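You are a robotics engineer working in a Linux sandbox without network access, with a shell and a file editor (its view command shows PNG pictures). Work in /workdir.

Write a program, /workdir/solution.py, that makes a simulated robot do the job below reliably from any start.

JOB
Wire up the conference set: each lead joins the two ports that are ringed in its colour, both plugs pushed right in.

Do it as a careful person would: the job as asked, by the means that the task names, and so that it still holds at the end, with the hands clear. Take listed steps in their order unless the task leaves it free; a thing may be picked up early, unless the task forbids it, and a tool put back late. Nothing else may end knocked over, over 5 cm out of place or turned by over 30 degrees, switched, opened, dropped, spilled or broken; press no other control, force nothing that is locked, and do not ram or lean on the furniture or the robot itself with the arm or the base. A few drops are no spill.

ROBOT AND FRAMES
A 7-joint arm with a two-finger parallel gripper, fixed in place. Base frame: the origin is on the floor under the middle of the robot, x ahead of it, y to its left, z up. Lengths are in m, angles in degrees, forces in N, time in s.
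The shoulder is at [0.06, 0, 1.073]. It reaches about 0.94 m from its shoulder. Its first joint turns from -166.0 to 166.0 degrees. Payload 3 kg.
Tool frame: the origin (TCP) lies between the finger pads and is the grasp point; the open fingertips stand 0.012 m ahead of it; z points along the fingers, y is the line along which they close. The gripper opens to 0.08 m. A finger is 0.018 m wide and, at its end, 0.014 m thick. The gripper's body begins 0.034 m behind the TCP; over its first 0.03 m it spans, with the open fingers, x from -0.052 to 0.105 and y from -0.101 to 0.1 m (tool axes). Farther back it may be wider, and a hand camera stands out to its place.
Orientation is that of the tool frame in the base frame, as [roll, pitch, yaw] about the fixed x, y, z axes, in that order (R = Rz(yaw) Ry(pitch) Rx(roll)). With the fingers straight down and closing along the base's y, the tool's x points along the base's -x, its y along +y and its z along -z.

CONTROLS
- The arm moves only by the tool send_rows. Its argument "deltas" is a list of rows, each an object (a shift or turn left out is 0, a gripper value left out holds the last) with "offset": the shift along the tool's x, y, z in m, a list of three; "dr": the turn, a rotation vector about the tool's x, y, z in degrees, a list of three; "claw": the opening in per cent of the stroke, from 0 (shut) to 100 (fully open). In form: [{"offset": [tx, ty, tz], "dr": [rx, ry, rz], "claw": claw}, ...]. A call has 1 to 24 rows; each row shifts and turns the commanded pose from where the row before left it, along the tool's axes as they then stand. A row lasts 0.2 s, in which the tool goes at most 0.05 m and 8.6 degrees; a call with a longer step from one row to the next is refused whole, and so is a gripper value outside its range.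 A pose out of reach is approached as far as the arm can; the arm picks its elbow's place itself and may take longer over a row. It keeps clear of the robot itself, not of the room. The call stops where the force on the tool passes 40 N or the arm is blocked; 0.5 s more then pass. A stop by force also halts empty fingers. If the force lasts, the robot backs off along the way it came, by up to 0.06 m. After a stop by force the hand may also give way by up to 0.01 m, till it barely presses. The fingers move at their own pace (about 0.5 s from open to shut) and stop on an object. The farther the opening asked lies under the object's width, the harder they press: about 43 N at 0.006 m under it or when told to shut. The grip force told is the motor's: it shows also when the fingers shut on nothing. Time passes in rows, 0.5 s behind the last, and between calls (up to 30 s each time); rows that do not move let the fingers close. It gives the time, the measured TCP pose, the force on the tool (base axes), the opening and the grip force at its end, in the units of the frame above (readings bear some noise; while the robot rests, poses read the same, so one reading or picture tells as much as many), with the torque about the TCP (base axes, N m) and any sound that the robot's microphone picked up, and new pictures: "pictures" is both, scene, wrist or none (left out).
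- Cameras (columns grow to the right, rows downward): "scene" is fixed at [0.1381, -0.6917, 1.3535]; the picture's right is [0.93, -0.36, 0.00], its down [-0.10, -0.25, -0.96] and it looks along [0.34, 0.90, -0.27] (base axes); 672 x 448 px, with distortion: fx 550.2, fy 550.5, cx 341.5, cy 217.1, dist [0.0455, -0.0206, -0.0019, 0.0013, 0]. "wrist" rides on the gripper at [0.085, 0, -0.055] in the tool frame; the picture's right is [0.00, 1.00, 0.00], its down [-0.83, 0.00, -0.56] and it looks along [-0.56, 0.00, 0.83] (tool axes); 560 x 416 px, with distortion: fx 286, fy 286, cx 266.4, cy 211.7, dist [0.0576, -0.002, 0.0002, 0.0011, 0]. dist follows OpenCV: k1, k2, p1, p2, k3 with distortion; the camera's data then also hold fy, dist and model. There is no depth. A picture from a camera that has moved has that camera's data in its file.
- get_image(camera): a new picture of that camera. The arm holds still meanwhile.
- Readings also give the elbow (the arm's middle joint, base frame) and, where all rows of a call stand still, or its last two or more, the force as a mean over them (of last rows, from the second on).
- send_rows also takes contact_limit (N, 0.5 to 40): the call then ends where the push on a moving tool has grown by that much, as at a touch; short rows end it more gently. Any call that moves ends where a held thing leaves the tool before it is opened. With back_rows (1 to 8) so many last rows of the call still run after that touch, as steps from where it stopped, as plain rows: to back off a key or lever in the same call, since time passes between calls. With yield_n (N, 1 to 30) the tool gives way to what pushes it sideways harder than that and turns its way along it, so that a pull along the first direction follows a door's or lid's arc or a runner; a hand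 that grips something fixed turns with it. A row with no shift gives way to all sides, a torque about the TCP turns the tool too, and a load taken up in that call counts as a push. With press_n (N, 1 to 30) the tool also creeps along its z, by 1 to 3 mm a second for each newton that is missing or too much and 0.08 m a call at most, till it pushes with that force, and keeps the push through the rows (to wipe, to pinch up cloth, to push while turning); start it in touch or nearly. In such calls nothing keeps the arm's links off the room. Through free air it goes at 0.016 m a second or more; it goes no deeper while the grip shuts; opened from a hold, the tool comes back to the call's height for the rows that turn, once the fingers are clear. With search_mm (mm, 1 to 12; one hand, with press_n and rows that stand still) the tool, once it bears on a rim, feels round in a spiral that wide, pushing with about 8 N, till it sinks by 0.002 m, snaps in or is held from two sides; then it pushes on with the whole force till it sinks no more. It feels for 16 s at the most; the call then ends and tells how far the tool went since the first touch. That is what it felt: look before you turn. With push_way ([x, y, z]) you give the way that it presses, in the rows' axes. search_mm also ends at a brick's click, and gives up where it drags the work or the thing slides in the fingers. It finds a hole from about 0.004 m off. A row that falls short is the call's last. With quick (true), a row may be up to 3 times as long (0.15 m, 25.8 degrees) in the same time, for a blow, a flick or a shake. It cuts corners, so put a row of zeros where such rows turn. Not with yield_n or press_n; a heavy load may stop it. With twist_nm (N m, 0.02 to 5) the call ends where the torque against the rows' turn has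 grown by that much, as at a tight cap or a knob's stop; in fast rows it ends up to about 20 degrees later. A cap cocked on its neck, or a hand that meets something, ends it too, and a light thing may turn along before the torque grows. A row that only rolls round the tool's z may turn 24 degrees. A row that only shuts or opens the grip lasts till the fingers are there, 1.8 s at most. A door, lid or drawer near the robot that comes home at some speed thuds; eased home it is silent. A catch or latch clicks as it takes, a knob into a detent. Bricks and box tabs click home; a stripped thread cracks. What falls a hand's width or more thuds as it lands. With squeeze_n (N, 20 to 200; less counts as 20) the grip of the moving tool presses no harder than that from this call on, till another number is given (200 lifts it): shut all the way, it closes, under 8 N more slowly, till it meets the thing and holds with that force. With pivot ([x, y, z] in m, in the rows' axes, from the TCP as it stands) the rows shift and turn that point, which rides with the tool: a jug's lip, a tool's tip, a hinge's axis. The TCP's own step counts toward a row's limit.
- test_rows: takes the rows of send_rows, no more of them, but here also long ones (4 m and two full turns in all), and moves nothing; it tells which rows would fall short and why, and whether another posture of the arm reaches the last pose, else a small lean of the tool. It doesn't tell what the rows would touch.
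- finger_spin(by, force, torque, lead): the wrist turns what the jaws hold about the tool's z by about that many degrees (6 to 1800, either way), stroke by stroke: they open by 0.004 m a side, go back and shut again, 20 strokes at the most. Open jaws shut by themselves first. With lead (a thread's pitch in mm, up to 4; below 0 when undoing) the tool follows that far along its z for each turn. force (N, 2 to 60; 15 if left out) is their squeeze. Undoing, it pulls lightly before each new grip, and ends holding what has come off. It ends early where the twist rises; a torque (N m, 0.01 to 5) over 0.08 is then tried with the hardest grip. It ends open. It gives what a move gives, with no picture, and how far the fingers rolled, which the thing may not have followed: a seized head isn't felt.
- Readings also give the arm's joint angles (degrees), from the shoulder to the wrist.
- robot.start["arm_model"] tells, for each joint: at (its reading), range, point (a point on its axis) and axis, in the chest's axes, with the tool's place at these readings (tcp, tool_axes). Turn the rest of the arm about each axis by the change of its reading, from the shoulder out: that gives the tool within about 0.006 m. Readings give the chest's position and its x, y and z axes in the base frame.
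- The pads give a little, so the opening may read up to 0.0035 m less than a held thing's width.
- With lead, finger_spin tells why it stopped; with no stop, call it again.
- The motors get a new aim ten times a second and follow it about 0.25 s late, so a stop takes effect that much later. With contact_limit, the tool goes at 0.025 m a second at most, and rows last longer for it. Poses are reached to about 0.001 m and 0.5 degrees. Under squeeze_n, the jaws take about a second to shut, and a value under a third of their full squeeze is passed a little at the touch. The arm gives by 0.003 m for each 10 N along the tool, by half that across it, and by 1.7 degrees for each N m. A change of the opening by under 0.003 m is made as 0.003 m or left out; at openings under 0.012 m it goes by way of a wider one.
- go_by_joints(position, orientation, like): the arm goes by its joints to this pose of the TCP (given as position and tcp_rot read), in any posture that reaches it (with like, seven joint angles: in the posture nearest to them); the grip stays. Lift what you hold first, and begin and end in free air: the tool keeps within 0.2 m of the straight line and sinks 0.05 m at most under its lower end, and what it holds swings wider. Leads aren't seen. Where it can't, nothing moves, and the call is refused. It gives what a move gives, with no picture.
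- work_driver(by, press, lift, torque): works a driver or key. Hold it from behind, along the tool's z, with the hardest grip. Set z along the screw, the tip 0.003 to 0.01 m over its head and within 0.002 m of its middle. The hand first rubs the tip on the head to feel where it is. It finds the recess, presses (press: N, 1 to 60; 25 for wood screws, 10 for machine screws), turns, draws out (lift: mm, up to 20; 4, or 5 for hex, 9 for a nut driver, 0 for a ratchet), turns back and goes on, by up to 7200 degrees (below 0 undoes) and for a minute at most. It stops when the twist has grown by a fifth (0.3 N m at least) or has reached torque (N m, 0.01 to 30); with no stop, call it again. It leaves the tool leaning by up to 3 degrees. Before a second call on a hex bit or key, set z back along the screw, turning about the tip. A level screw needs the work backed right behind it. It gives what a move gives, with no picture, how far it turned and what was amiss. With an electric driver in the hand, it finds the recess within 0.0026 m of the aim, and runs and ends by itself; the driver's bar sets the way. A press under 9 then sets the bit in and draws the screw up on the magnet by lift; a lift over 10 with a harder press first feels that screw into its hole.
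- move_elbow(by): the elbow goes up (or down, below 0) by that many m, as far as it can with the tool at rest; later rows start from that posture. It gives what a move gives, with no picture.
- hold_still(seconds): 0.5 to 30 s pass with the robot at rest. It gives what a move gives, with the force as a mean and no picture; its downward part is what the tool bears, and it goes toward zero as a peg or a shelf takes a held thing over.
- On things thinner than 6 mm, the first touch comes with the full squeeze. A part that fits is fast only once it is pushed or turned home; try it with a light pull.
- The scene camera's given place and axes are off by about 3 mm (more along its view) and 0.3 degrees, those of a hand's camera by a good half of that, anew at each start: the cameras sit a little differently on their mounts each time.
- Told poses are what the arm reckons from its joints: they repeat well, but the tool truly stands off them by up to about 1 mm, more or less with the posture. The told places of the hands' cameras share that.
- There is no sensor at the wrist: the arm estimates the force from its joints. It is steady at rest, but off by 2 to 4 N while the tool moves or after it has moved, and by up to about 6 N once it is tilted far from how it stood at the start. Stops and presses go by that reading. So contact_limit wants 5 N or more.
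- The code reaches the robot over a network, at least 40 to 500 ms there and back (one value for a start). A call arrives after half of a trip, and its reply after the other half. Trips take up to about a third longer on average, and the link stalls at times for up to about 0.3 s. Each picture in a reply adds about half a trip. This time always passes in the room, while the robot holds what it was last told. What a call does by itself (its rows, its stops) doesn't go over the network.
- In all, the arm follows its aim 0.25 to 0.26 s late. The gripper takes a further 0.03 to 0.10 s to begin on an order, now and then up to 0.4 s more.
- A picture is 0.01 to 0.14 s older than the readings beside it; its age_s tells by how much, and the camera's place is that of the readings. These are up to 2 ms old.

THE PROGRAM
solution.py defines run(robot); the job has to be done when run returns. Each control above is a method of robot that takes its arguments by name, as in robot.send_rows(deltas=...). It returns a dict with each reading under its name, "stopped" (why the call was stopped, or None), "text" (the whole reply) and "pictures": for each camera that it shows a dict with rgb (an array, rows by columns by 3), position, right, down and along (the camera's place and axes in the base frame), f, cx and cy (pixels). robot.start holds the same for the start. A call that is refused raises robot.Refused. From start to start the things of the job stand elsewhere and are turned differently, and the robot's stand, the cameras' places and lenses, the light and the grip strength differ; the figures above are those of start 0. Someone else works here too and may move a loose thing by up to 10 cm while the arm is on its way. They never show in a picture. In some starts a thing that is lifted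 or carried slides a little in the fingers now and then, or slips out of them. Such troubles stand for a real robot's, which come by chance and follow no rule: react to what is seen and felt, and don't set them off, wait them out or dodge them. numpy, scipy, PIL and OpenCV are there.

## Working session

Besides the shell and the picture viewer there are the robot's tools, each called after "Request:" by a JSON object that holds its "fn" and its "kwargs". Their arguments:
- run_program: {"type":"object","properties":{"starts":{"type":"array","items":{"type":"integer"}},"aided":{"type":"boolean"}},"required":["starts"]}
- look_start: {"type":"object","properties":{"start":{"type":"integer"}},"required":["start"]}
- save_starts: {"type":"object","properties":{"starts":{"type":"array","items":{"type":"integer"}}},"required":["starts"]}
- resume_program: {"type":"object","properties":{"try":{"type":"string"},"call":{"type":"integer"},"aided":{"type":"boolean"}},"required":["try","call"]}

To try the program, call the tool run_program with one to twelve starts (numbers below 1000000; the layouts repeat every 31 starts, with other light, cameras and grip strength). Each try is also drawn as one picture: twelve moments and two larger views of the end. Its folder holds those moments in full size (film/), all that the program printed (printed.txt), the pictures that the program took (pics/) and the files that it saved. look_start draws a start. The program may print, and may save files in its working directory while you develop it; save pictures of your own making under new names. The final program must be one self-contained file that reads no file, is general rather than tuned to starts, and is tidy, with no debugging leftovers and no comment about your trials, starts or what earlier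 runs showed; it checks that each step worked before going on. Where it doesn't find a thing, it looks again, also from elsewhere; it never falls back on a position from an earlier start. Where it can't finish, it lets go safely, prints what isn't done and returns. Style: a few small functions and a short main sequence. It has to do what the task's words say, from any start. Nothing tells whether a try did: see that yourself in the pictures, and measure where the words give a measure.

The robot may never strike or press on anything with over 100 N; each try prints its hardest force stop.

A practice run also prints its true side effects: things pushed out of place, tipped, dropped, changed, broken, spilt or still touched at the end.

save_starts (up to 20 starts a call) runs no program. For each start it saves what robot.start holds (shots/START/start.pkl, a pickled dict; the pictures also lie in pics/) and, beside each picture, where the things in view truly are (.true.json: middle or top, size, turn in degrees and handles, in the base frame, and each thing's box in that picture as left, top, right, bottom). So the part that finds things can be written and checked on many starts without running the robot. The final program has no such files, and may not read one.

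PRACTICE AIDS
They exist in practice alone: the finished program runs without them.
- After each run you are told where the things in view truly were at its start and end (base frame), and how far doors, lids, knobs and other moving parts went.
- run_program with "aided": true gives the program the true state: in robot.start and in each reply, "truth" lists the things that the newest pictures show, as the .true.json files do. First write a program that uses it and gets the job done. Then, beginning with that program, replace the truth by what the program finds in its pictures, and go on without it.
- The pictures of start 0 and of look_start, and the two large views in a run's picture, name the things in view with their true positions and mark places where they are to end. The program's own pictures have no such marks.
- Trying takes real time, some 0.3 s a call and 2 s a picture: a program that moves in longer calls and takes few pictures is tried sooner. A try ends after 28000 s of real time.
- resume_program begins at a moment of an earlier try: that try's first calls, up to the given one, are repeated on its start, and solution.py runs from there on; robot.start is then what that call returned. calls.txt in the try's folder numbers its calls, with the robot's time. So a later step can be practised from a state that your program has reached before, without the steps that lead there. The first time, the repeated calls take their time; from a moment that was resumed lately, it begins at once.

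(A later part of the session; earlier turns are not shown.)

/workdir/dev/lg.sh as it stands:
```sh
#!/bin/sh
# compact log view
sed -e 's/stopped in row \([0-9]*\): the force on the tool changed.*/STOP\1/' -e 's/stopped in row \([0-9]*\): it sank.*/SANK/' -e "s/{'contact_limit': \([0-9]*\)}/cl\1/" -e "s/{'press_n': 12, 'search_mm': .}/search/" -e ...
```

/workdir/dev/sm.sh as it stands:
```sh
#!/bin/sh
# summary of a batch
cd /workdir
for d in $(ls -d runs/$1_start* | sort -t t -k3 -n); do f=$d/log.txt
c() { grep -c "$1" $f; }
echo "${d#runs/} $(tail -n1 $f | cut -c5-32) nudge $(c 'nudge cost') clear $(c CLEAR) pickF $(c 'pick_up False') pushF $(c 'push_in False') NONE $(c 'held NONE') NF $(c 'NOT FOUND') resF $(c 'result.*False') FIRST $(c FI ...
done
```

Request:
{"fn": "run_program", "kwargs": {"starts": [16,19,26,27,28,29,30,0,1,2,7,10], "aided": true}}

```text
start 16: the program ran to its end; ended at 866 s after 421 calls; force stops 4, the hardest at 43 N; side effects: none; picture: runs/017_start16/film.png
truly, at the start (base frame, m): green lead middle [0.353, 0.538, 0.928]; green plug middle [0.237, 0.731, 0.932], turned 31.0 degrees; green plug middle [0.469, 0.346, 0.932], turned -149.0 degrees; blue lead middle [0.666, 0.075, 0.929]; blue plug middle [0.531, 0.226, 0.932], turned 42.0 degrees; blue plug middle [0.801, -0.076, 0.932], turned -138.0 degrees; red lead middle [0.43, 0.572, 0.929]; red plug middle [0.311, 0.72, 0.932], turned 37.0 degrees; red plug middle [0.559, 0.432, 0.932], turned -135.0 degrees; yellow lead middle [0.702, 0.119, 0.928]; yellow plug middle [0.553, 0.3, 0.932], turned 40.0 degrees; yellow plug middle [0.851, -0.062, 0.932], turned -140.0 degrees; purple lead middle [0.552, 0.383, 0.928]; purple plug middle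 [0.376, 0.577, 0.932], turned 48.0 degrees; purple plug middle [0.713, 0.176, 0.932], turned -143.0 degrees; white cupboard right key middle [0.541, 0.17, 0.856], turned to 0.0 degrees (shut 0.0, open 90.0)
truly, at the end (base frame, m): green lead middle [0.399, 0.457, 0.949]; green plug middle [0.401, 0.612, 0.974], turned -49.0 degrees; green plug middle [0.556, 0.437, 0.974], turned -49.0 degrees; blue lead middle [0.611, 0.224, 0.953]; blue plug middle [0.618, 0.363, 0.974], turned -47.0 degrees; blue plug middle [0.75, 0.213, 0.974], turned -49.0 degrees; red lead middle [0.461, 0.405, 0.951]; red plug middle [0.484, 0.519, 0.974], turned -48.0 degrees; red plug middle [0.588, 0.401, 0.974], turned -49.0 degrees; yellow lead middle [0.665, 0.16, 0.947]; yellow plug middle [0.651, 0.329, 0.974], turned -48.0 degrees; yellow plug middle [0.831, 0.125, 0.975], turned -48.0 degrees; purple lead middle [0.717, 0.095, 0.944]; purple plug middle [0.682, 0.291, 0.974], turned -48.0 degrees; purple plug middle [0.909, 0.034, 0.973], turned -49.0 degrees; white cupboard right key middle [0.541, 0.17, 0.856], turned to 0.0 degrees (shut 0.0, open 90.0)
truly, parts that move: white cupboard right key turns from 0 (shut) to 90 (open) degrees: 0 at the start, 0 to 0 on the way, 0 at the end; brown soil slides from 0 (shut) to 2 (open) mm: -0 at the start, -0 to -0 on the way, -0 at the end

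start 19: the program ran to its end; ended at 774 s after 409 calls; force stops 2, the hardest at 45 N; side effects: none; picture: runs/017_start19/film.png
truly, at the start (base frame, m): green lead middle [0.345, 0.406, 0.928]; green plug middle [0.194, 0.573, 0.932], turned 42.0 degrees; green plug middle [0.496, 0.239, 0.932], turned -138.0 degrees; blue lead middle [0.678, 0.012, 0.929]; blue plug middle [0.544, 0.163, 0.932], turned 42.0 degrees; blue plug middle [0.813, -0.14, 0.932], turned -138.0 degrees; red lead middle [0.381, 0.497, 0.929]; red plug middle [0.242, 0.627, 0.932], turned 47.0 degrees; red plug middle [0.521, 0.368, 0.932], turned -133.0 degrees; yellow lead middle [0.698, 0.074, 0.928]; yellow plug middle [0.553, 0.258, 0.932], turned 38.0 degrees; yellow plug middle [0.844, -0.11, 0.932], turned -142.0 degrees; purple lead middle [0.612, 0.259, 0.929]; purple plug middle [0.443, 0.459, 0.933], turned 33.0 degrees; purple plug middle [0.792, 0.067, 0.932], turned -137.0 degrees; white cupboard right key middle [0.541, 0.099, 0.856], turned to 0.0 degrees (shut 0.0, open 90.0)
truly, at the end (base frame, m): green lead middle [0.4, 0.385, 0.949]; green plug middle [0.401, 0.542, 0.974], turned -49.0 degrees; green plug middle [0.556, 0.366, 0.974], turned -49.0 degrees; blue lead middle [0.611, 0.153, 0.957]; blue plug middle [0.618, 0.292, 0.975], turned -49.0 degrees; blue plug middle [0.75, 0.142, 0.974], turned -48.0 degrees; red lead middle [0.465, 0.328, 0.951]; red plug middle [0.484, 0.448, 0.974], turned -49.0 degrees; red plug middle [0.588, 0.33, 0.974], turned -49.0 degrees; yellow lead middle [0.666, 0.087, 0.947]; yellow plug middle [0.651, 0.258, 0.974], turned -48.0 degrees; yellow plug middle [0.831, 0.054, 0.974], turned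 -48.0 degrees; purple lead middle [0.707, 0.035, 0.945]; purple plug middle [0.681, 0.22, 0.974], turned -48.0 degrees; purple plug middle [0.909, -0.037, 0.974], turned -49.0 degrees; white cupboard right key middle [0.541, 0.099, 0.856], turned to 0.0 degrees (shut 0.0, open 90.0)
truly, parts that move: white cupboard right key turns from 0 (shut) to 90 (open) degrees: 0 at the start, 0 to 0 on the way, 0 at the end; brown soil slides from 0 (shut) to 2 (open) mm: -0 at the start, -0 to -0 on the way, -0 at the end

start 26: the program ran to its end; ended at 752 s after 355 calls; force stops 1, the hardest at 40 N; side effects: none; picture: runs/017_start26/film.png
truly, at the start (base frame, m): green lead middle [0.284, 0.46, 0.928]; green plug middle [0.13, 0.624, 0.932], turned 43.0 degrees; green plug middle [0.439, 0.296, 0.932], turned -137.0 degrees; blue lead middle [0.656, 0.034, 0.929]; blue plug middle [0.515, 0.18, 0.932], turned 44.0 degrees; blue plug middle [0.796, -0.112, 0.932], turned -136.0 degrees; red lead middle [0.332, 0.549, 0.929]; red plug middle [0.196, 0.682, 0.932], turned 45.0 degrees; red plug middle [0.466, 0.415, 0.932], turned -136.0 degrees; yellow lead middle [0.707, 0.111, 0.928]; yellow plug middle [0.539, 0.275, 0.932], turned 46.0 degrees; yellow plug middle [0.875, -0.052, 0.932], turned -134.0 degrees; purple lead middle [0.553, 0.279, 0.929]; purple plug middle [0.383, 0.478, 0.932], turned 43.0 degrees; purple plug middle [0.695, 0.059, 0.932], turned -153.0 degrees
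truly, at the end (base frame, m): green lead middle [0.365, 0.421, 0.949]; green plug middle [0.521, 0.402, 0.974], turned -49.0 degrees; blue lead middle [0.575, 0.189, 0.954]; blue plug middle [0.583, 0.327, 0.975], turned -47.0 degrees; blue plug middle [0.715, 0.178, 0.974], turned -50.0 degrees; red lead middle [0.426, 0.369, 0.952]; red plug middle [0.449, 0.483, 0.974], turned -49.0 degrees; red plug middle [0.553, 0.366, 0.974], turned -49.0 degrees; yellow lead middle [0.631, 0.122, 0.946]; yellow plug middle [0.616, 0.293, 0.974], turned -47.0 degrees; yellow plug middle [0.796, 0.089, 0.974], turned -49.0 degrees; purple lead middle [0.682, 0.059, 0.944]; purple plug middle [0.646, 0.256, 0.974], turned -48.0 degrees; purple plug middle [0.873, -0.002, 0.973], turned -50.0 degrees; white cupboard right key middle [0.506, 0.134, 0.856], turned to 0.0 degrees (shut 0.0, open 90.0)
truly, parts that move: white cupboard right key turns from 0 (shut) to 90 (open) degrees: 0 at the start, 0 to 0 on the way, 0 at the end

start 27: the program ran to its end; ended at 682 s after 354 calls; force stops 0; side effects: none; picture: runs/017_start27/film.png
truly, at the start (base frame, m): green lead middle [0.281, 0.522, 0.928]; green plug middle [0.129, 0.688, 0.932], turned 42.0 degrees; green plug middle [0.433, 0.356, 0.932], turned -138.0 degrees; blue lead middle [0.665, 0.091, 0.929]; blue plug middle [0.534, 0.246, 0.932], turned 40.0 degrees; blue plug middle [0.796, -0.063, 0.932], turned -140.0 degrees; red lead middle [0.303, 0.589, 0.929]; red plug middle [0.202, 0.75, 0.932], turned 32.0 degrees; red plug middle [0.404, 0.428, 0.932], turned -148.0 degrees; yellow lead middle [0.696, 0.156, 0.928]; yellow plug middle [0.53, 0.321, 0.932], turned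 45.0 degrees; yellow plug middle [0.863, -0.009, 0.932], turned -135.0 degrees; purple lead middle [0.591, 0.325, 0.928]; purple plug middle [0.419, 0.524, 0.932], turned 41.0 degrees; purple plug middle [0.762, 0.126, 0.932], turned -139.0 degrees
truly, at the end (base frame, m): green lead middle [0.364, 0.491, 0.949]; green plug middle [0.366, 0.648, 0.974], turned -49.0 degrees; green plug middle [0.521, 0.472, 0.974], turned -49.0 degrees; blue lead middle [0.575, 0.261, 0.954]; blue plug middle [0.582, 0.399, 0.975], turned -49.0 degrees; blue plug middle [0.715, 0.248, 0.974], turned -48.0 degrees; red lead middle [0.428, 0.436, 0.951]; red plug middle [0.449, 0.554, 0.974], turned -49.0 degrees; red plug middle [0.553, 0.436, 0.974], turned -49.0 degrees; yellow lead middle [0.629, 0.195, 0.947]; yellow plug middle [0.616, 0.364, 0.974], turned -48.0 degrees; yellow plug middle [0.796, 0.16, 0.974], turned -48.0 degrees; purple lead middle [0.68, 0.13, 0.944]; purple plug middle [0.647, 0.327, 0.974], turned -47.0 degrees; purple plug middle [0.873, 0.069, 0.973], turned -50.0 degrees; white cupboard right key middle [0.506, 0.205, 0.856], turned to 0.0 degrees (shut 0.0, open 90.0)
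truly, parts that move: white cupboard right key turns from 0 (shut) to 90 (open) degrees: 0 at the start, 0 to 0 on the way, 0 at the end

start 28: the program ran to its end; ended at 1191 s after 565 calls; force stops 7, the hardest at 42 N; side effects: none; picture: runs/017_start28/film.png
truly, at the start (base frame, m): green lead middle [0.297, 0.521, 0.928]; green plug middle [0.15, 0.691, 0.932], turned 41.0 degrees; green plug middle [0.445, 0.351, 0.932], turned -139.0 degrees; blue lead middle [0.663, 0.098, 0.929]; blue plug middle [0.518, 0.239, 0.932], turned 46.0 degrees; blue plug middle [0.808, -0.044, 0.932], turned -134.0 degrees; red lead middle [0.337, 0.594, 0.929]; red plug middle [0.254, 0.764, 0.932], turned 30.0 degrees; red plug middle [0.377, 0.412, 0.937], turned -179.0 degrees; yellow lead middle [0.665, 0.169, 0.928]; yellow plug middle [0.505, 0.34, 0.932], turned 43.0 degrees; yellow plug middle [0.825, -0.003, 0.932], turned -137.0 degrees; purple lead middle [0.563, 0.312, 0.929]; purple plug middle [0.359, 0.475, 0.935], turned 56.0 degrees; purple plug middle [0.751, 0.129, 0.932], turned -136.0 degrees
truly, at the end (base frame, m): green lead middle [0.364, 0.491, 0.949]; green plug middle [0.365, 0.647, 0.974], turned -49.0 degrees; green plug middle [0.521, 0.472, 0.974], turned -49.0 degrees; blue lead middle [0.575, 0.261, 0.953]; blue plug middle [0.582, 0.399, 0.974], turned -49.0 degrees; blue plug middle [0.715, 0.249, 0.974], turned -49.0 degrees; red lead middle [0.429, 0.435, 0.951]; red plug middle [0.449, 0.554, 0.974], turned -49.0 degrees; red plug middle [0.553, 0.436, 0.974], turned -49.0 degrees; yellow lead middle [0.629, 0.195, 0.947]; yellow plug middle [0.616, 0.364, 0.974], turned -49.0 degrees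; yellow plug middle [0.796, 0.16, 0.974], turned -49.0 degrees; purple lead middle [0.677, 0.135, 0.944]; purple plug middle [0.646, 0.327, 0.974], turned -49.0 degrees; purple plug middle [0.874, 0.069, 0.973], turned -49.0 degrees; white cupboard right key middle [0.506, 0.205, 0.856], turned to 0.0 degrees (shut 0.0, open 90.0)
truly, parts that move: white cupboard right key turns from 0 (shut) to 90 (open) degrees: 0 at the start, 0 to 0 on the way, 0 at the end; brown soil slides from 0 (shut) to 2 (open) mm: -0 at the start, -0 to -0 on the way, -0 at the end

start 29: the program ran to its end; ended at 747 s after 376 calls; force stops 1, the hardest at 43 N; side effects: none; picture: runs/017_start29/film.png
truly, at the start (base frame, m): green lead middle [0.3, 0.445, 0.928]; green plug middle [0.195, 0.643, 0.932], turned 28.0 degrees; green plug middle [0.406, 0.246, 0.932], turned -152.0 degrees; blue lead middle [0.611, 0.006, 0.929]; blue plug middle [0.477, 0.158, 0.932], turned 41.0 degrees; blue plug middle [0.745, -0.146, 0.932], turned -139.0 degrees; red lead middle [0.249, 0.464, 0.93]; red plug middle [0.107, 0.591, 0.932], turned 48.0 degrees; red plug middle [0.391, 0.338, 0.933], turned -133.0 degrees; yellow lead middle [0.656, 0.066, 0.928]; yellow plug middle [0.499, 0.24, 0.932], turned 42.0 degrees; yellow plug middle [0.814, -0.107, 0.932], turned -138.0 degrees; purple lead middle [0.517, 0.262, 0.929]; purple plug middle [0.362, 0.474, 0.932], turned 38.0 degrees; purple plug middle [0.67, 0.048, 0.933], turned -144.0 degrees
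truly, at the end (base frame, m): green lead middle [0.328, 0.386, 0.949]; green plug middle [0.33, 0.542, 0.974], turned -49.0 degrees; green plug middle [0.486, 0.366, 0.974], turned -49.0 degrees; blue lead middle [0.539, 0.155, 0.953]; blue plug middle [0.547, 0.293, 0.974], turned -49.0 degrees; blue plug middle [0.679, 0.142, 0.974], turned -49.0 degrees; red lead middle [0.391, 0.334, 0.952]; red plug middle [0.413, 0.448, 0.974], turned -49.0 degrees; red plug middle [0.517, 0.33, 0.974], turned -49.0 degrees; yellow lead middle [0.596, 0.087, 0.947]; yellow plug middle [0.581, 0.258, 0.974], turned -48.0 degrees; yellow plug middle [0.761, 0.054, 0.975], turned -47.0 degrees; purple lead middle [0.644, 0.025, 0.945]; purple plug middle [0.611, 0.221, 0.974], turned -48.0 degrees; purple plug middle [0.838, -0.037, 0.974], turned -49.0 degrees; white cupboard right key middle [0.471, 0.099, 0.856], turned to 0.0 degrees (shut 0.0, open 90.0)
truly, parts that move: white cupboard right key turns from 0 (shut) to 90 (open) degrees: 0 at the start, 0 to 0 on the way, 0 at the end

start 30: the program ran to its end; ended at 799 s after 423 calls; force stops 2, the hardest at 40 N; side effects: none; picture: runs/017_start30/film.png
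truly, at the start (base frame, m): green lead middle [0.364, 0.392, 0.928]; green plug middle [0.177, 0.517, 0.932], turned 56.0 degrees; green plug middle [0.55, 0.266, 0.932], turned -124.0 degrees; blue lead middle [0.736, -0.102, 0.929]; blue plug middle [0.599, 0.047, 0.932], turned 43.0 degrees; blue plug middle [0.873, -0.251, 0.932], turned -137.0 degrees; red lead middle [0.413, 0.399, 0.93]; red plug middle [0.286, 0.516, 0.932], turned 77.0 degrees; red plug middle [0.491, 0.234, 0.932], turned -145.0 degrees; yellow lead middle [0.781, -0.042, 0.928]; yellow plug middle [0.617, 0.125, 0.932], turned 45.0 degrees; yellow plug middle [0.946, -0.209, 0.932], turned -135.0 degrees; purple lead middle [0.642, 0.12, 0.928]; purple plug middle [0.458, 0.307, 0.932], turned 44.0 degrees; purple plug middle [0.826, -0.068, 0.932], turned -136.0 degrees
truly, at the end (base frame, m): green lead middle [0.435, 0.279, 0.949]; green plug middle [0.592, 0.26, 0.974], turned -49.0 degrees; blue lead middle [0.646, 0.049, 0.952]; blue plug middle [0.653, 0.186, 0.974], turned -48.0 degrees; blue plug middle [0.785, 0.037, 0.974], turned -50.0 degrees; red lead middle [0.497, 0.228, 0.952]; red plug middle [0.519, 0.342, 0.974], turned -49.0 degrees; red plug middle [0.624, 0.224, 0.974], turned -49.0 degrees; yellow lead middle [0.699, -0.016, 0.946]; yellow plug middle [0.687, 0.152, 0.974], turned -49.0 degrees; yellow plug middle [0.867, -0.052, 0.974], turned -49.0 degrees; purple lead middle [0.755, -0.083, 0.944]; purple plug middle [0.717, 0.115, 0.974], turned -48.0 degrees; purple plug middle [0.944, -0.143, 0.973], turned -50.0 degrees; white cupboard right key middle [0.577, -0.007, 0.856], turned to 0.0 degrees (shut 0.0, open 90.0)
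truly, parts that move: white cupboard right key turns from 0 (shut) to 90 (open) degrees: 0 at the start, 0 to 0 on the way, 0 at the end

start 0: the program ran to its end; ended at 623 s after 350 calls; force stops 0; side effects: none; picture: runs/017_start0/film.png
truly, at the start (base frame, m): green lead middle [0.264, 0.426, 0.928]; green plug middle [0.113, 0.594, 0.932], turned 42.0 degrees; green plug middle [0.414, 0.259, 0.932], turned -138.0 degrees; blue lead middle [0.607, 0.025, 0.929]; blue plug middle [0.471, 0.174, 0.932], turned 42.0 degrees; blue plug middle [0.744, -0.125, 0.932], turned -138.0 degrees; red lead middle [0.289, 0.453, 0.929]; red plug middle [0.161, 0.593, 0.932], turned 43.0 degrees; red plug middle [0.418, 0.313, 0.932], turned -137.0 degrees; yellow lead middle [0.648, 0.094, 0.928]; yellow plug middle [0.493, 0.259, 0.932], turned 27.0 degrees; yellow plug middle [0.804, -0.076, 0.932], turned -147.0 degrees; purple lead middle [0.585, 0.178, 0.929]; purple plug middle [0.43, 0.386, 0.932], turned 42.0 degrees; purple plug middle [0.74, -0.026, 0.932], turned -129.0 degrees; white cupboard right key middle [0.471, 0.099, 0.856], turned to 0.0 degrees (shut 0.0, open 90.0)
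truly, at the end (base frame, m): green lead middle [0.329, 0.385, 0.949]; green plug middle [0.331, 0.542, 0.974], turned -49.0 degrees; green plug middle [0.486, 0.366, 0.974], turned -49.0 degrees; blue lead middle [0.538, 0.156, 0.953]; blue plug middle [0.547, 0.292, 0.975], turned -49.0 degrees; blue plug middle [0.679, 0.143, 0.974], turned -51.0 degrees; red lead middle [0.391, 0.333, 0.952]; red plug middle [0.413, 0.448, 0.974], turned -49.0 degrees; red plug middle [0.517, 0.33, 0.974], turned -49.0 degrees; yellow lead middle [0.595, 0.088, 0.946]; yellow plug middle [0.581, 0.258, 0.974], turned -48.0 degrees; yellow plug middle [0.761, 0.054, 0.974], turned -49.0 degrees; purple lead middle [0.647, 0.024, 0.944]; purple plug middle [0.611, 0.221, 0.974], turned -48.0 degrees; purple plug middle [0.838, -0.037, 0.973], turned -49.0 degrees; white cupboard right key middle [0.471, 0.099, 0.856], turned to 0.0 degrees (shut 0.0, open 90.0)
truly, parts that move: white cupboard right key turns from 0 (shut) to 90 (open) degrees: 0 at the start, 0 to 0 on the way, 0 at the end

start 1: the program ran to its end; ended at 1047 s after 503 calls; force stops 1, the hardest at 43 N; side effects: none; picture: runs/017_start1/film.png
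truly, at the start (base frame, m): green lead middle [0.38, 0.438, 0.928]; green plug middle [0.272, 0.636, 0.932], turned 29.0 degrees; green plug middle [0.488, 0.24, 0.932], turned -151.0 degrees; blue lead middle [0.736, -0.039, 0.929]; blue plug middle [0.606, 0.117, 0.932], turned 40.0 degrees; blue plug middle [0.865, -0.195, 0.932], turned -140.0 degrees; red lead middle [0.426, 0.473, 0.929]; red plug middle [0.337, 0.641, 0.932], turned 28.0 degrees; red plug middle [0.515, 0.305, 0.932], turned -152.0 degrees; yellow lead middle [0.76, 0.041, 0.93]; yellow plug middle [0.594, 0.204, 0.932], turned 43.0 degrees; yellow plug middle [0.916, -0.132, 0.932], turned -136.0 degrees; purple lead middle [0.656, 0.193, 0.929]; purple plug middle [0.481, 0.388, 0.932], turned 39.0 degrees; purple plug middle [0.819, -0.011, 0.935], turned -141.0 degrees
truly, at the end (base frame, m): green lead middle [0.434, 0.351, 0.949]; green plug middle [0.437, 0.506, 0.974], turned -49.0 degrees; green plug middle [0.592, 0.331, 0.974], turned -49.0 degrees; blue lead middle [0.651, 0.115, 0.949]; blue plug middle [0.653, 0.256, 0.974], turned -47.0 degrees; blue plug middle [0.786, 0.108, 0.974], turned -49.0 degrees; red lead middle [0.497, 0.299, 0.951]; red plug middle [0.52, 0.413, 0.974], turned -49.0 degrees; red plug middle [0.623, 0.295, 0.974], turned -49.0 degrees; yellow lead middle [0.708, 0.055, 0.952]; yellow plug middle [0.687, 0.223, 0.974], turned -49.0 degrees; yellow plug middle [0.866, 0.019, 0.974], turned -50.0 degrees; purple lead middle [0.752, -0.016, 0.951]; purple plug middle [0.717, 0.185, 0.974], turned -47.0 degrees; purple plug middle [0.944, -0.072, 0.974], turned -50.0 degrees; small pot plant middle [0.207, 0.747, 1.035], turned 45.0 degrees
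truly, parts that move: white cupboard right key turns from 0 (shut) to 90 (open) degrees: 0 at the start, 0 to 0 on the way, 0 at the end

start 2: the program ran to its end; ended at 889 s after 431 calls; force stops 5, the hardest at 41 N; side effects: none; picture: runs/017_start2/film.png
truly, at the start (base frame, m): green lead middle [0.296, 0.312, 0.928]; green plug middle [0.145, 0.48, 0.932], turned 42.0 degrees; green plug middle [0.446, 0.145, 0.932], turned -138.0 degrees; blue lead middle [0.654, -0.116, 0.929]; blue plug middle [0.521, 0.038, 0.932], turned 41.0 degrees; blue plug middle [0.786, -0.269, 0.932], turned -139.0 degrees; red lead middle [0.326, 0.402, 0.929]; red plug middle [0.218, 0.559, 0.932], turned 35.0 degrees; red plug middle [0.434, 0.246, 0.932], turned -145.0 degrees; yellow lead middle [0.685, -0.018, 0.929]; yellow plug middle [0.533, 0.148, 0.932], turned 22.0 degrees; yellow plug middle [0.856, -0.173, 0.932], turned -141.0 degrees; purple lead middle [0.586, 0.117, 0.928]; purple plug middle [0.43, 0.328, 0.932], turned 37.0 degrees; purple plug middle [0.743, -0.094, 0.932], turned -143.0 degrees
truly, at the end (base frame, m): green lead middle [0.364, 0.279, 0.949]; green plug middle [0.365, 0.435, 0.974], turned -49.0 degrees; green plug middle [0.521, 0.26, 0.974], turned -49.0 degrees; blue lead middle [0.575, 0.05, 0.951]; blue plug middle [0.582, 0.187, 0.974], turned -50.0 degrees; blue plug middle [0.715, 0.037, 0.974], turned -50.0 degrees; red lead middle [0.426, 0.228, 0.952]; red plug middle [0.449, 0.342, 0.974], turned -49.0 degrees; red plug middle [0.553, 0.224, 0.974], turned -49.0 degrees; yellow lead middle [0.653, -0.032, 0.949]; yellow plug middle [0.616, 0.151, 0.974], turned -47.0 degrees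; yellow plug middle [0.796, -0.052, 0.974], turned -48.0 degrees; purple lead middle [0.69, -0.085, 0.944]; purple plug middle [0.646, 0.115, 0.974], turned -48.0 degrees; purple plug middle [0.874, -0.143, 0.974], turned -49.0 degrees; white cupboard right key middle [0.506, -0.007, 0.856], turned to 0.0 degrees (shut 0.0, open 90.0)
truly, parts that move: white cupboard right key turns from 0 (shut) to 90 (open) degrees: 0 at the start, 0 to 0 on the way, 0 at the end

start 7: the program ran to its end; ended at 1156 s after 497 calls; force stops 9, the hardest at 43 N; side effects: none; picture: runs/017_start7/film.png
truly, at the start (base frame, m): green lead middle [0.265, 0.405, 0.93]; green plug middle [0.133, 0.584, 0.932], turned 32.0 degrees; green plug middle [0.418, 0.241, 0.932], turned -137.0 degrees; blue lead middle [0.604, 0.002, 0.929]; blue plug middle [0.478, 0.16, 0.932], turned 39.0 degrees; blue plug middle [0.731, -0.156, 0.932], turned -141.0 degrees; red lead middle [0.211, 0.439, 0.93]; red plug middle [0.086, 0.58, 0.932], turned 36.0 degrees; red plug middle [0.358, 0.322, 0.933], turned -121.0 degrees; yellow lead middle [0.648, 0.094, 0.928]; yellow plug middle [0.491, 0.268, 0.932], turned 42.0 degrees; yellow plug middle [0.805, -0.08, 0.932], turned -138.0 degrees; purple lead middle [0.495, 0.29, 0.929]; purple plug middle [0.332, 0.497, 0.932], turned 38.0 degrees; purple plug middle [0.655, 0.082, 0.933], turned -144.0 degrees; white cupboard right key middle [0.471, 0.099, 0.856], turned to 0.0 degrees (shut 0.0, open 90.0)
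truly, at the end (base frame, m): green lead middle [0.328, 0.386, 0.948]; green plug middle [0.329, 0.54, 0.974], turned -49.0 degrees; green plug middle [0.486, 0.366, 0.974], turned -49.0 degrees; blue lead middle [0.539, 0.156, 0.954]; blue plug middle [0.547, 0.293, 0.974], turned -51.0 degrees; blue plug middle [0.679, 0.143, 0.974], turned -49.0 degrees; red lead middle [0.392, 0.329, 0.953]; red plug middle [0.413, 0.448, 0.974], turned -49.0 degrees; red plug middle [0.517, 0.33, 0.974], turned -48.0 degrees; yellow lead middle [0.595, 0.088, 0.946]; yellow plug middle [0.58, 0.258, 0.974], turned -50.0 degrees; yellow plug middle [0.761, 0.054, 0.974], turned -49.0 degrees; purple lead middle [0.643, 0.027, 0.946]; purple plug middle [0.61, 0.221, 0.974], turned -49.0 degrees; purple plug middle [0.838, -0.037, 0.974], turned -50.0 degrees; white cupboard right key middle [0.471, 0.099, 0.856], turned to 0.0 degrees (shut 0.0, open 90.0)
truly, parts that move: white cupboard right key turns from 0 (shut) to 90 (open) degrees: 0 at the start, 0 to 0 on the way, 0 at the end

start 10: the program ran to its end; ended at 690 s after 368 calls; force stops 5, the hardest at 42 N; side effects: none; picture: runs/017_start10/film.png
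truly, at the start (base frame, m): green lead middle [0.244, 0.344, 0.928]; green plug middle [0.1, 0.517, 0.932], turned 40.0 degrees; green plug middle [0.388, 0.171, 0.932], turned -140.0 degrees; blue lead middle [0.598, -0.038, 0.929]; blue plug middle [0.468, 0.117, 0.932], turned 40.0 degrees; blue plug middle [0.728, -0.193, 0.932], turned -140.0 degrees; red lead middle [0.254, 0.417, 0.929]; red plug middle [0.137, 0.567, 0.932], turned 38.0 degrees; red plug middle [0.37, 0.267, 0.932], turned -142.0 degrees; yellow lead middle [0.601, 0.086, 0.928]; yellow plug middle [0.468, 0.276, 0.932], turned 42.0 degrees; yellow plug middle [0.723, -0.111, 0.932], turned -137.0 degrees; purple lead middle [0.515, 0.171, 0.929]; purple plug middle [0.326, 0.353, 0.932], turned 44.0 degrees; purple plug middle [0.713, -0.002, 0.932], turned -133.0 degrees
truly, at the end (base frame, m): green lead middle [0.294, 0.349, 0.949]; green plug middle [0.295, 0.506, 0.974], turned -49.0 degrees; green plug middle [0.45, 0.331, 0.974], turned -49.0 degrees; blue lead middle [0.505, 0.12, 0.95]; blue plug middle [0.512, 0.257, 0.974], turned -48.0 degrees; blue plug middle [0.644, 0.107, 0.974], turned -49.0 degrees; red lead middle [0.356, 0.298, 0.952]; red plug middle [0.378, 0.413, 0.974], turned -49.0 degrees; red plug middle [0.482, 0.295, 0.974], turned -49.0 degrees; yellow lead middle [0.559, 0.053, 0.947]; yellow plug middle [0.545, 0.222, 0.974], turned -49.0 degrees; yellow plug middle [0.725, 0.018, 0.974], turned -48.0 degrees; purple lead middle [0.614, -0.012, 0.945]; purple plug middle [0.575, 0.185, 0.974], turned -49.0 degrees; purple plug middle [0.803, -0.073, 0.974], turned -49.0 degrees; white cupboard right key middle [0.435, 0.064, 0.856], turned to 0.0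 degrees (shut 0.0, open 90.0)
truly, parts that move: white cupboard right key turns from 0 (shut) to 90 (open) degrees: 0 at the start, 0 to 0 on the way, 0 at the end
```

```bash
cd /workdir; sh dev/sm.sh 017; python3 dev/st1.py 017 | cut -c1-13,50-; grep -h seated runs/017_*/log.txt | sed 's/.*seated the//' | python3 -c "
import sys,re,collections,numpy as np
D=collections.defaultdict(list)
for l in sys.stdin:
    m=re.match(r' (\w+) port of (the hub|its device) \((\S+) (\S+) (\S+)\)',l)
    if m: D[m[1],m[2]].append(float(m[4]))
    else: print(l.strip())
for k,v in D.items(): print(k,len(v),'%.2f %.2f min %.1f'%(np.mean(v),np.std(v),min(v)))
"
```

```text
017_start0 calls 350 real 773 clock 623 nudge 4 clear 1 pickF 0 pushF 0 NONE 0 NF 0 resF 0 FIRST 0 carry 0 pop 0 CH 0 short 0 srch 6 left 0 10/10  0
017_start1 calls 503 real 1250 clock 10 nudge 12 clear 1 pickF 0 pushF 3 NONE 0 NF 0 resF 1 FIRST 0 carry 0 pop 0 CH 0 short 0 srch 8 left 0 10/10  0
017_start2 calls 431 real 1050 clock 88 nudge 7 clear 1 pickF 0 pushF 2 NONE 0 NF 0 resF 0 FIRST 0 carry 1 pop 0 CH 0 short 1 srch 10 left 0 10/10  0
017_start7 calls 497 real 1440 clock 11 nudge 3 clear 1 pickF 0 pushF 12 NONE 0 NF 0 resF 0 FIRST 0 carry 0 pop 0 CH 0 short 0 srch 15 left 0 10/10  0
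017_start10 calls 368 real 885 clock 690 nudge 4 clear 0 pickF 0 pushF 2 NONE 0 NF 0 resF 0 FIRST 0 carry 0 pop 0 CH 0 short 0 srch 10 left 0 10/10  0
017_start16 calls 421 real 1085 clock 86 nudge 7 clear 0 pickF 0 pushF 4 NONE 0 NF 0 resF 0 FIRST 0 carry 0 pop 0 CH 0 short 0 srch 9 left 0 10/10  0
017_start19 calls 409 real 995 clock 774 nudge 6 clear 2 pickF 0 pushF 3 NONE 0 NF 0 resF 0 FIRST 1 carry 0 pop 0 CH 0 short 0 srch 9 left 0 10/10  0
017_start26 calls 355 real 880 clock 752 nudge 4 clear 1 pickF 0 pushF 0 NONE 0 NF 0 resF 0 FIRST 0 carry 0 pop 0 CH 0 short 0 srch 7 left 0 10/10  0
017_start27 calls 354 real 845 clock 682 nudge 3 clear 1 pickF 0 pushF 2 NONE 0 NF 0 resF 0 FIRST 0 carry 0 pop 0 CH 0 short 0 srch 8 left 0 10/10  0
017_start28 calls 565 real 1666 clock 11 nudge 4 clear 0 pickF 0 pushF 14 NONE 2 NF 0 resF 0 FIRST 0 carry 0 pop 0 CH 0 short 0 srch 13 left 0 10/10  0
017_start29 calls 376 real 854 clock 747 nudge 5 clear 1 pickF 1 pushF 0 NONE 0 NF 0 resF 0 FIRST 0 carry 0 pop 0 CH 0 short 0 srch 6 left 0 10/10  0
017_start30 calls 423 real 899 clock 799 nudge 8 clear 2 pickF 0 pushF 0 NONE 0 NF 0 resF 0 FIRST 0 carry 0 pop 0 CH 0 short 0 srch 6 left 0 10/10  0
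017_start0    dx -0.21±0.16 dz  0.35 trueheld  0.80 table  0.50 tipx -0.27±0.26 tipz  0.25 search 6/10
017_start1    dx -0.40±0.27 dz  0.10 trueheld -0.30 table  0.30 tipx  0.08±0.29 tipz  0.15 search 8/13
017_start2    dx -0.29±0.22 dz -0.30 trueheld  0.35 table  0.40 tipx -0.02±0.20 tipz -0.05 search 10/12
017_start7    dx -0.16±0.28 dz  0.10 trueheld -0.15 table  0.20 tipx -0.09±0.39 tipz -0.10 search 15/22
017_start10   dx -1.08±0.27 dz -0.05 trueheld  0.90 table  1.30 tipx -0.04±0.49 tipz  0.30 search 10/12
017_start16   dx -0.53±0.22 dz -0.60 trueheld -1.05 table -0.10 tipx  0.00±0.25 tipz -0.30 search 9/14
017_start19   dx -0.68±0.17 dz  0.20 trueheld -0.30 table  0.50 tipx  0.20±0.34 tipz  0.10 search 9/13
017_start26   dx  0.41±0.30 dz -0.20 trueheld  1.05 table -0.30 tipx -0.01±0.18 tipz  0.15 search 7/10
017_start27   dx  0.81±0.19 dz  0.10 trueheld  0.20 table -0.55 tipx  0.12±0.31 tipz  0.30 search 8/12
017_start28   dx  0.01±0.25 dz -0.15 trueheld -0.10 table -0.20 tipx -0.04±0.41 tipz -0.15 search 13/24
017_start29   dx  0.06±0.10 dz  0.35 trueheld  0.25 table -0.30 tipx -0.21±0.21 tipz  0.00 search 6/10
017_start30   dx  0.15±0.22 dz  0.35 trueheld -0.20 table -0.70 tipx -0.13±0.26 tipz -0.25 search 6/10
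blue port of its device None
('green', 'its device') 13 -1.38 0.76 min -2.9
('red', 'its device') 13 -0.98 0.42 min -2.2
('green', 'the hub') 13 -1.10 0.49 min -1.8
('red', 'the hub') 13 -0.93 0.32 min -1.7
('blue', 'the hub') 13 -0.62 0.68 min -2.2
('yellow', 'the hub') 13 -0.70 0.39 min -1.6
('purple', 'the hub') 13 -1.32 0.44 min -2.3
('blue', 'its device') 12 -0.91 0.58 min -2.2
('yellow', 'its device') 13 -0.10 0.59 min -1.4
('purple', 'its device') 13 -1.10 0.51 min -2.3
```

```bash
cd /workdir; cat dev/pk.py | head -30; for s in 7 28 16 1 19; do echo "--- $s"; sh dev/lg.sh runs/017_start$s/log.txt | grep '== connect\|push_in' | sed 's/== connect the //;s/ port of//;s/ 2.5.*//;s/  push_in //;s/tip //;s/set()//;s/{.*//' | tr '\n' ' ' | sed 's/\(yellow\|red\|green\|blue\|purple\)/\n\1/g' | grep False; echo; done
```

```text
import re,sys,glob,numpy as np
v=lambda s:np.array(s.split(),float)
for f in sorted(sum([glob.glob(f'../runs/{a}/log.txt') for a in sys.argv[1:]],[])):
    print(f);ev=None
    for l in open(f):
        if l.startswith('== connect'): name=l.split()[3][0]+('H' if 'hub' in l else 'D')
        m=re.search(r'held (\w+) .*TRUE-est \((.*?)\) pitch (\S+)',l)
        if m: held=m.group(1)[:4]+' z%s p%d'%(m.group(2).split()[2],-int(m.group(3)))
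        if 'start tip' in l: ev=[]
        elif ev is not None and l.strip().startswith('#'):
            ev.append((('S' if 'it sank' in l else 's') if 'search' in l else re.search(r"limit': (\d+)",l).group(1) if 'limit\':' in l else '-',v(re.search(r'\((.*?)\)',l).group(1)),'snap' in l))
        elif ev and 'push_in' in l:
            off=v(re.search(r'\((.*?)\)',l).group(1))-ev[-1][1]
            print('  ',name,'OK ' if 'True' in l else 'BAD',' '.join('%s(%.1f %.1f %.1f)%s'%(k,*(p+off),'*'*s) for k,p,s in ev),'|',held);ev=None
--- 7
green the hub False (-0.0 9.0 -1.5)  True (0.2 14.0 -0.5)  
blue its device False (0.6 12.4 1.1)  True (0.7 13.3 -0.4)  
green its device False (-0.6 12.1 -0.6)  False (-0.5 11.4 0.7)  False (-0.5 12.3 0.2)  False (-0.4 9.2 -0.2)  False (-0.4 13.3 0.1)  False (-0.3 11.2 0.5)  False (-0.6 7.4 0.8)  False (-0.8 10.9 0.8)  False (0.8 11.5 0.2)  False (-0.3 10.7 -0.5)  True (-0.4 13.6 0.2)  

--- 28
yellow the hub False (-0.2 6.5 3.0)  True (0.2 13.6 -0.4)  
purple its device False (0.4 8.0 0.8)  True (-0.7 10.1 0.8)  
green its device False (-0.2 9.8 -4.0)  False (-0.2 11.5 -2.7)  False (-0.4 10.8 -0.8)  False (-0.2 12.7 -0.3)  False (-0.3 13.1 -0.5)  False (-0.6 11.4 -1.0)  False (-0.2 11.1 0.1)  False (-0.3 10.6 0.1)  False (-0.3 10.6 -0.7)  False (0.0 10.8 0.2)  False (-0.1 10.1 0.6)  False (-0.6 10.9 -1.1)  True (0.1 13.0 0.3)  

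--- 16
purple the hub False (0.8 7.1 4.7)  False (-0.2 9.0 1.6)  True (-0.2 11.8 -0.3)  
blue its device False (0.6 4.6 5.4)  True (-0.2 9.7 0.2)  
red its device False (0.2 7.9 0.2)  True (0.2 13.3 -0.9)  

--- 1
purple its device False (-0.2 4.8 3.2)  False (-2.2 21.0 1.9)  False (1.5 20.5 -0.6)  True (0.1 9.8 0.1)  

--- 19
purple its device False (0.3 3.2 0.3)  False (0.3 3.8 3.1)  True (0.6 7.9 0.7)  
yellow its device False (0.2 7.2 0.5)  True (0.1 11.4 0.3)  
```

```bash
cd /workdir; sh dev/lg.sh runs/017_start28/log.txt | awk '/== connect the green port of its/,/== result/' | grep -v 'fit #\|start tip\|cl14\|cl8' | sed 's/nominal.*//;s/op 1[12].. *//' | cut -c1-120 | head -64
```

```text
== connect the green port of its device 2.5  #328 t656
  found #336 (-528.6 -150.2 6.5) [0.0 0.0 79.4] T-e (0.2 0.7 -0.4) pitch 0 yaw 80
  grasp cost 0.09 open 25 at (-513.9 -153.0 16.3) [27.0 0.0 79.4]
  pick_up True plan 13
    held CORRECTED T-e (-0.4 1.3 0.5) pitch 0 yaw 1 
     #346 cl7 (-440.2 -38.1 60.9) F [1.3 -0.8 3.3] STOP14
     #347 search (-440.7 -33.7 57.1) F [6.2 -8.0 10.1] [0.0028, 0.0031, -0.0038]
     #348 cl24 (-440.8 -32.8 55.9) F [4.7 -3.1 6.8] STOP9
     #349 cl36 (-440.7 -31.9 56.2) F [3.0 -3.1 4.5] LIMIT 42
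  push_in False tip (-0.2 9.8 -4.0) set()
    held NONE T-e (0.0 0.1 2.5) pitch -9 yaw -0 
     #354 cl7 (-514.5 -153.4 19.2) F [1.6 0.3 1.8] 
  found #364 (-529.5 -153.4 6.5) [0.0 0.0 75.2] T-e (-0.2 0.8 -0.4) pitch 0 yaw 76
  grasp cost 0.09 open 25 at (-515.1 -157.2 16.3) [27.0 0.0 75.2]
  pick_up True plan 14
    held CORRECTED T-e (0.0 1.4 0.4) pitch 0 yaw 1 
     #374 cl7 (-440.4 -42.2 60.9) F [1.5 1.3 1.4] STOP11
     #375 search (-441.0 -34.8 57.4) F [1.5 -6.6 -3.0] [0.0032, 0.0036, -0.0038]
     #376 cl24 (-440.7 -32.2 57.5) F [2.6 -3.1 0.5] STOP9
     #377 cl36 (-440.7 -31.7 57.2) F [6.5 -12.0 -2.2] STOP12
  push_in False tip (-0.2 11.5 -2.7) set()
    held NONE T-e (0.6 1.2 1.5) pitch -6 yaw 1 
     #382 cl7 (-515.6 -157.2 18.6) F [1.3 1.4 2.0] 
  found #392 (-532.0 -155.5 6.5) [0.0 0.0 74.5] T-e (-0.5 1.3 -0.4) pitch 0 yaw 75
  grasp cost 0.09 open 25 at (-517.5 -159.5 16.3) [27.0 -0.0 74.5]
  pick_up True plan 15
    held CORRECTED T-e (-0.2 0.8 0.3) pitch 0 yaw 1 
     #402 cl7 (-440.2 -39.4 62.2) F [1.1 -1.1 -0.1] STOP14
     #403 search (-441.2 -34.4 61.1) F [5.2 -10.7 -3.9] [0.0029, 0.0039, -0.0014]
     #404 cl24 (-441.3 -33.8 61.1) F [2.7 -3.6 1.1] STOP9
     #405 cl36 (-441.5 -32.4 60.5) F [3.2 -5.4 2.7] STOP13
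  push_in False tip (-0.4 10.8 -0.8) set()
    held CORRECTED T-e (-0.1 0.1 0.6) pitch -4 yaw -0 
     #411 cl7 (-440.4 -38.5 60.0) F [1.9 -4.1 -1.3] 
     #412 cl24 (-440.7 -31.7 59.7) F [1.8 -3.4 0.0] STOP14
     #413 cl36 (-440.5 -30.9 59.5) F [3.9 -7.4 -0.4] STOP12
  push_in False tip (-0.2 12.7 -0.3) set()
    held CORRECTED T-e (-0.1 -0.7 -0.1) pitch 0 yaw 1 
     #419 cl7 (-440.4 -38.6 62.5) F [2.2 -5.1 1.7] 
     #420 cl24 (-440.8 -35.0 62.2) F [3.1 -4.7 2.1] STOP12
     #421 cl36 (-440.5 -30.5 60.3) F [2.7 -2.8 2.4] LIMIT 42
  push_in False tip (-0.3 13.1 -0.5) set()
     #425 cl7 (-517.9 -159.6 19.1) F [0.8 0.5 2.3] 
  found #435 (-531.5 -156.5 6.5) [0.0 0.0 73.4] T-e (-0.1 0.2 -0.4) pitch 0 yaw 74
  grasp cost 0.09 open 25 at (-517.1 -160.8 16.3) [27.0 0.0 73.4]
  pick_up True plan 16
    held CORRECTED T-e (0.3 0.9 0.3) pitch 0 yaw 1 
     #445 cl7 (-439.8 -39.8 61.6) F [1.6 -2.4 0.4] STOP14
     #446 search (-439.9 -36.7 61.1) F [1.8 -1.2 0.7] SANK
     #447 cl24 (-439.9 -36.6 61.1) F [2.9 -5.2 1.1] STOP8
     #448 cl36 (-440.8 -32.0 59.4) F [1.6 -1.3 2.1] LIMIT 42
  push_in False tip (-0.6 11.4 -1.0) set()
    held CORRECTED T-e (0.2 -0.3 1.0) pitch -5 yaw -0 
     #454 cl7 (-440.2 -38.4 60.3) F [2.2 -0.8 0.4] STOP15
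     #455 cl24 (-440.5 -32.9 59.8) F [2.7 -2.5 2.6] STOP14
     #456 cl36 (-440.4 -32.3 59.5) F [3.9 -5.4 0.4] STOP12
  push_in False tip (-0.2 11.1 0.1) set()
    held CORRECTED T-e (-0.0 0.7 1.1) pitch -3 yaw 1 
     #462 cl7 (-440.0 -38.4 61.1) F [1.5 -1.5 0.5] STOP15
     #463 cl24 (-440.8 -33.4 60.1) F [2.2 -1.0 1.2] STOP14
     #464 cl36 (-440.7 -32.7 60.0) F [4.7 -5.5 2.2] STOP12
  push_in False tip (-0.3 10.6 0.1) set()
     #468 cl7 (-516.6 -160.2 19.0) F [1.0 1.1 2.1] 
  found #478 (-531.9 -157.8 6.5) [0.0 0.0 74.3] T-e (-0.4 0.8 -0.4) pitch 0 yaw 75
```

```bash
cd /workdir; sh dev/lg.sh runs/017_start7/log.txt | awk '/== connect the green port of its/,/== result/' | grep -v 'fit #\|start tip\|cl14\|cl8' | sed 's/nominal.*//;s/op 1[12].. *//' | cut -c1-120 | head -34;  sh dev/lg.sh runs/017_start7/log.txt | grep 'cl36\|cl24' | sed 's/op 1.... *//' | grep snap; sh dev/lg.sh runs/017_start1/log.txt | awk '/== connect the purple port of its/,/== result/' | grep -v 'cl14\|cl8' | sed 's/nominal.*//;s/op 1[12].. *//' | cut -c1-130 | head -40
```

```text
== connect the green port of its device 2.5  #312 t714
  found #320 (-420.4 -134.2 6.5) [0.0 0.0 84.7] T-e (0.2 0.4 -1.0) pitch 0 yaw 85
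  grasp cost 0.09 open 25 at (-405.4 -135.6 16.3) [27.0 0.0 84.7]
  pick_up True plan 12
    held CORRECTED T-e (-0.4 0.5 -0.7) pitch 0 yaw -0 
     #330 cl7 (-284.4 -42.7 59.9) F [-0.1 2.3 -1.1] STOP9
     #331 search (-285.1 -36.3 60.8) F [0.6 2.4 0.2] SANK
     #332 cl24 (-285.0 -34.3 60.0) F [0.6 2.0 -0.6] STOP9
     #333 cl36 (-285.0 -31.0 59.2) F [2.1 -1.1 -1.7] STOP14
  push_in False tip (-0.6 12.1 -0.6) set()
    held CORRECTED T-e (-0.0 2.0 0.5) pitch -3 yaw -0 
     #339 cl7 (-283.7 -43.3 58.3) F [-0.4 1.5 0.4] STOP7
     #340 search (-285.0 -33.9 61.0) F [-0.3 -2.8 -11.1] [0.0046, 0.0049, 0.0023]
     #341 cl24 (-285.1 -33.8 61.0) F [3.1 -2.4 0.9] STOP8
     #342 cl36 (-285.5 -31.7 59.8) F [1.7 -1.4 -0.6] LIMIT 40
  push_in False tip (-0.5 11.4 0.7) set()
    held CORRECTED T-e (-0.5 0.3 0.5) pitch -4 yaw -0 
     #348 cl7 (-284.4 -41.4 59.0) F [0.7 1.0 0.9] STOP9
     #349 search (-285.0 -34.0 60.1) F [0.6 3.3 0.8] SANK
     #350 cl24 (-285.2 -32.8 60.0) F [2.2 -1.1 -1.0] STOP9
     #351 cl36 (-285.3 -30.9 59.0) F [1.2 -0.9 -0.4] STOP13
  push_in False tip (-0.5 12.3 0.2) set()
     #355 cl7 (-405.1 -135.5 19.0) F [0.0 2.6 -1.0] 
  found #365 (-418.8 -134.1 6.5) [0.0 0.0 85.5] T-e (-0.0 0.5 -1.0) pitch 0 yaw 86
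  grasp cost 0.09 open 25 at (-403.8 -135.3 16.3) [27.0 0.0 85.5]
  pick_up True plan 13
    held CORRECTED T-e (-0.2 0.8 -0.3) pitch 0 yaw 1 
     #375 cl7 (-285.0 -43.6 60.5) F [-0.5 3.8 0.7] STOP10
     #376 search (-284.4 -37.5 62.2) F [0.4 1.5 0.6] SANK
     #377 cl24 (-284.7 -37.3 62.3) F [1.5 -2.4 1.3] STOP8
     #378 cl36 (-285.0 -34.2 60.8) F [3.5 -3.7 1.4] LIMIT 40
  push_in False tip (-0.4 9.2 -0.2) set()
    held CORRECTED T-e (-0.9 -0.8 0.2) pitch -5 yaw -0 
     #384 cl7 (-284.5 -38.3 60.0) F [0.7 -3.0 1.1] 
     #76 cl24 (92.9 -19.1 57.1) F [1.8 -2.4 0.7] snap STOP12
     #111 cl24 (484.9 -21.1 57.0) F [-0.9 -0.8 -1.4] snap STOP10
     #146 cl24 (140.6 -19.2 59.2) F [0.7 -1.7 1.2] snap STOP13
     #176 cl24 (-2.3 -18.3 59.9) F [-2.4 -2.0 1.1] snap STOP17
     #209 cl36 (-50.3 -18.3 57.2) F [-0.1 -4.0 3.4] snap STOP15
     #241 cl36 (246.1 -24.1 60.0) F [-1.9 -5.5 0.2] snap LIMIT 42
     #264 cl24 (44.3 -20.2 56.9) F [1.2 -4.0 0.0] snap STOP12
     #287 cl24 (365.9 -18.1 56.1) F [0.4 -2.1 1.6] snap STOP13
     #309 cl24 (-159.6 -24.9 59.4) F [1.3 -2.3 0.4] snap STOP17
     #473 cl36 (-284.4 -29.7 58.7) F [-0.7 -2.9 -3.8] snap STOP11
== connect the purple port of its device 2.5  #78 t133
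  CLEAR yellow (457.9 -77.5 6.5)
  nudge cost 0.79 hook tilt 30 at (450.0 -60.2 19.9) by (0.0 -49.6 0.0) plan 2
     #86 cl12 (449.5 -60.0 34.1) F [-1.5 0.4 2.5] op 0.0   
     #87 cl7 (450.2 -61.1 19.5) F [-0.9 0.5 2.5] op 0.0   
     #88 cl11 (450.0 -111.1 19.5) F [-0.6 1.9 1.7] op 0.0   
     #90 cl12 (450.4 -85.8 79.4) F [-1.8 1.2 0.5] op 0.0   
  found #98 (338.1 -90.9 8.7) [-1.7 0.0 -76.2] T-e (0.6 0.2 -1.7) pitch 2 yaw -75
  grasp None
  nudge cost 0.53 hook tilt 20 at (334.2 -72.1 19.4) by (0.0 -38.0 0.0) plan 3
     #100 cl12 (333.8 -72.0 34.3) F [-0.4 1.3 1.1] op 0.0   
     #101 cl7 (334.1 -72.2 19.7) F [-0.7 1.7 1.4] op 0.0   
     #102 cl11 (334.6 -110.3 19.4) F [-1.1 1.6 0.1] op 0.0   
     #104 cl12 (334.7 -84.9 79.1) F [-0.6 1.2 0.7] op 0.0   
  found #110 (339.9 -123.9 7.9) [-3.0 0.0 -87.6] T-e (0.1 -0.1 -1.0) pitch 2 yaw -87
  grasp cost 0.18 open 25 at (331.8 -124.2 19.7) [24.0 0.0 -87.6]
    fit #112 d (-0.2 0.2 0.0) [0.0 0.0 0.9] match 0.95 pitch -3.0 T-e (-0.1 -0.2 -1.0) pitch 2 yaw -87
  pick_up True plan 4
    fit #117 d (-0.1 0.0 -0.7) [3.2 0.0 -0.0] match 0.85 pitch 3.5 T-e (-0.3 1.3 -0.5) pitch -1 yaw -1
    held CORRECTED T-e (-0.1 1.3 -1.2) pitch -1 yaw -1 
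  start tip (0.3 -2.4 -0.9) [-0.2 -21.9 0.0]
     #120 cl7 (470.0 -33.3 59.9) F [-2.4 -0.2 0.9] STOP10
     #121 search (469.2 -29.6 64.0) F [-0.9 -8.8 -5.1] [0.0016, 0.003, 0.0039]
     #123 cl24 (469.6 -29.2 64.4) F [-4.8 -5.1 2.0] STOP10
     #124 cl36 (470.1 -28.8 64.8) F [-5.4 -5.1 2.1] LIMIT 43
  push_in False tip (-0.2 4.8 3.2) set()
    fit #127 d (-0.2 0.0 -1.5) [1.0 0.0 -0.0] match 0.88 pitch 0.9 T-e (-0.2 1.4 -0.6) pitch 1 yaw -0
    held same T-e (0.1 1.4 -2.0) pitch 1 yaw -0 
  start tip (0.1 -3.5 -0.3) [0.1 -21.6 0.2]
     #130 cl7 (471.5 -35.2 58.8) F [-1.4 -0.5 1.5] STOP10
     #131 search (467.4 -13.4 62.4) F [-1.3 0.1 1.1] SANK
     #132 cl24 (468.2 -15.8 62.0) F [-1.1 1.5 2.0] 
     #133 cl36 (468.2 -13.4 62.3) F [-5.4 -8.3 3.4] 
  push_in False tip (-2.2 21.0 1.9) set()
    fit #136 d (0.1 -0.0 -3.4) [6.6 0.0 -0.0] match 0.82 pitch 6.4 T-e (2.7 -10.2 -7.3) pitch 50 yaw -0
    held CORRECTED T-e (4.1 -10.2 -10.4) pitch 50 yaw -0 
  start tip (-0.1 -2.9 -0.6) [-0.1 -21.9 0.0]
     #139 cl7 (468.4 -26.8 62.4) F [-0.8 1.1 2.3] 
     #140 cl24 (468.6 -15.4 62.4) F [-0.4 0.9 0.7] 
     #141 cl36 (470.2 -12.7 62.6) F [-3.5 -11.1 1.1] 
```

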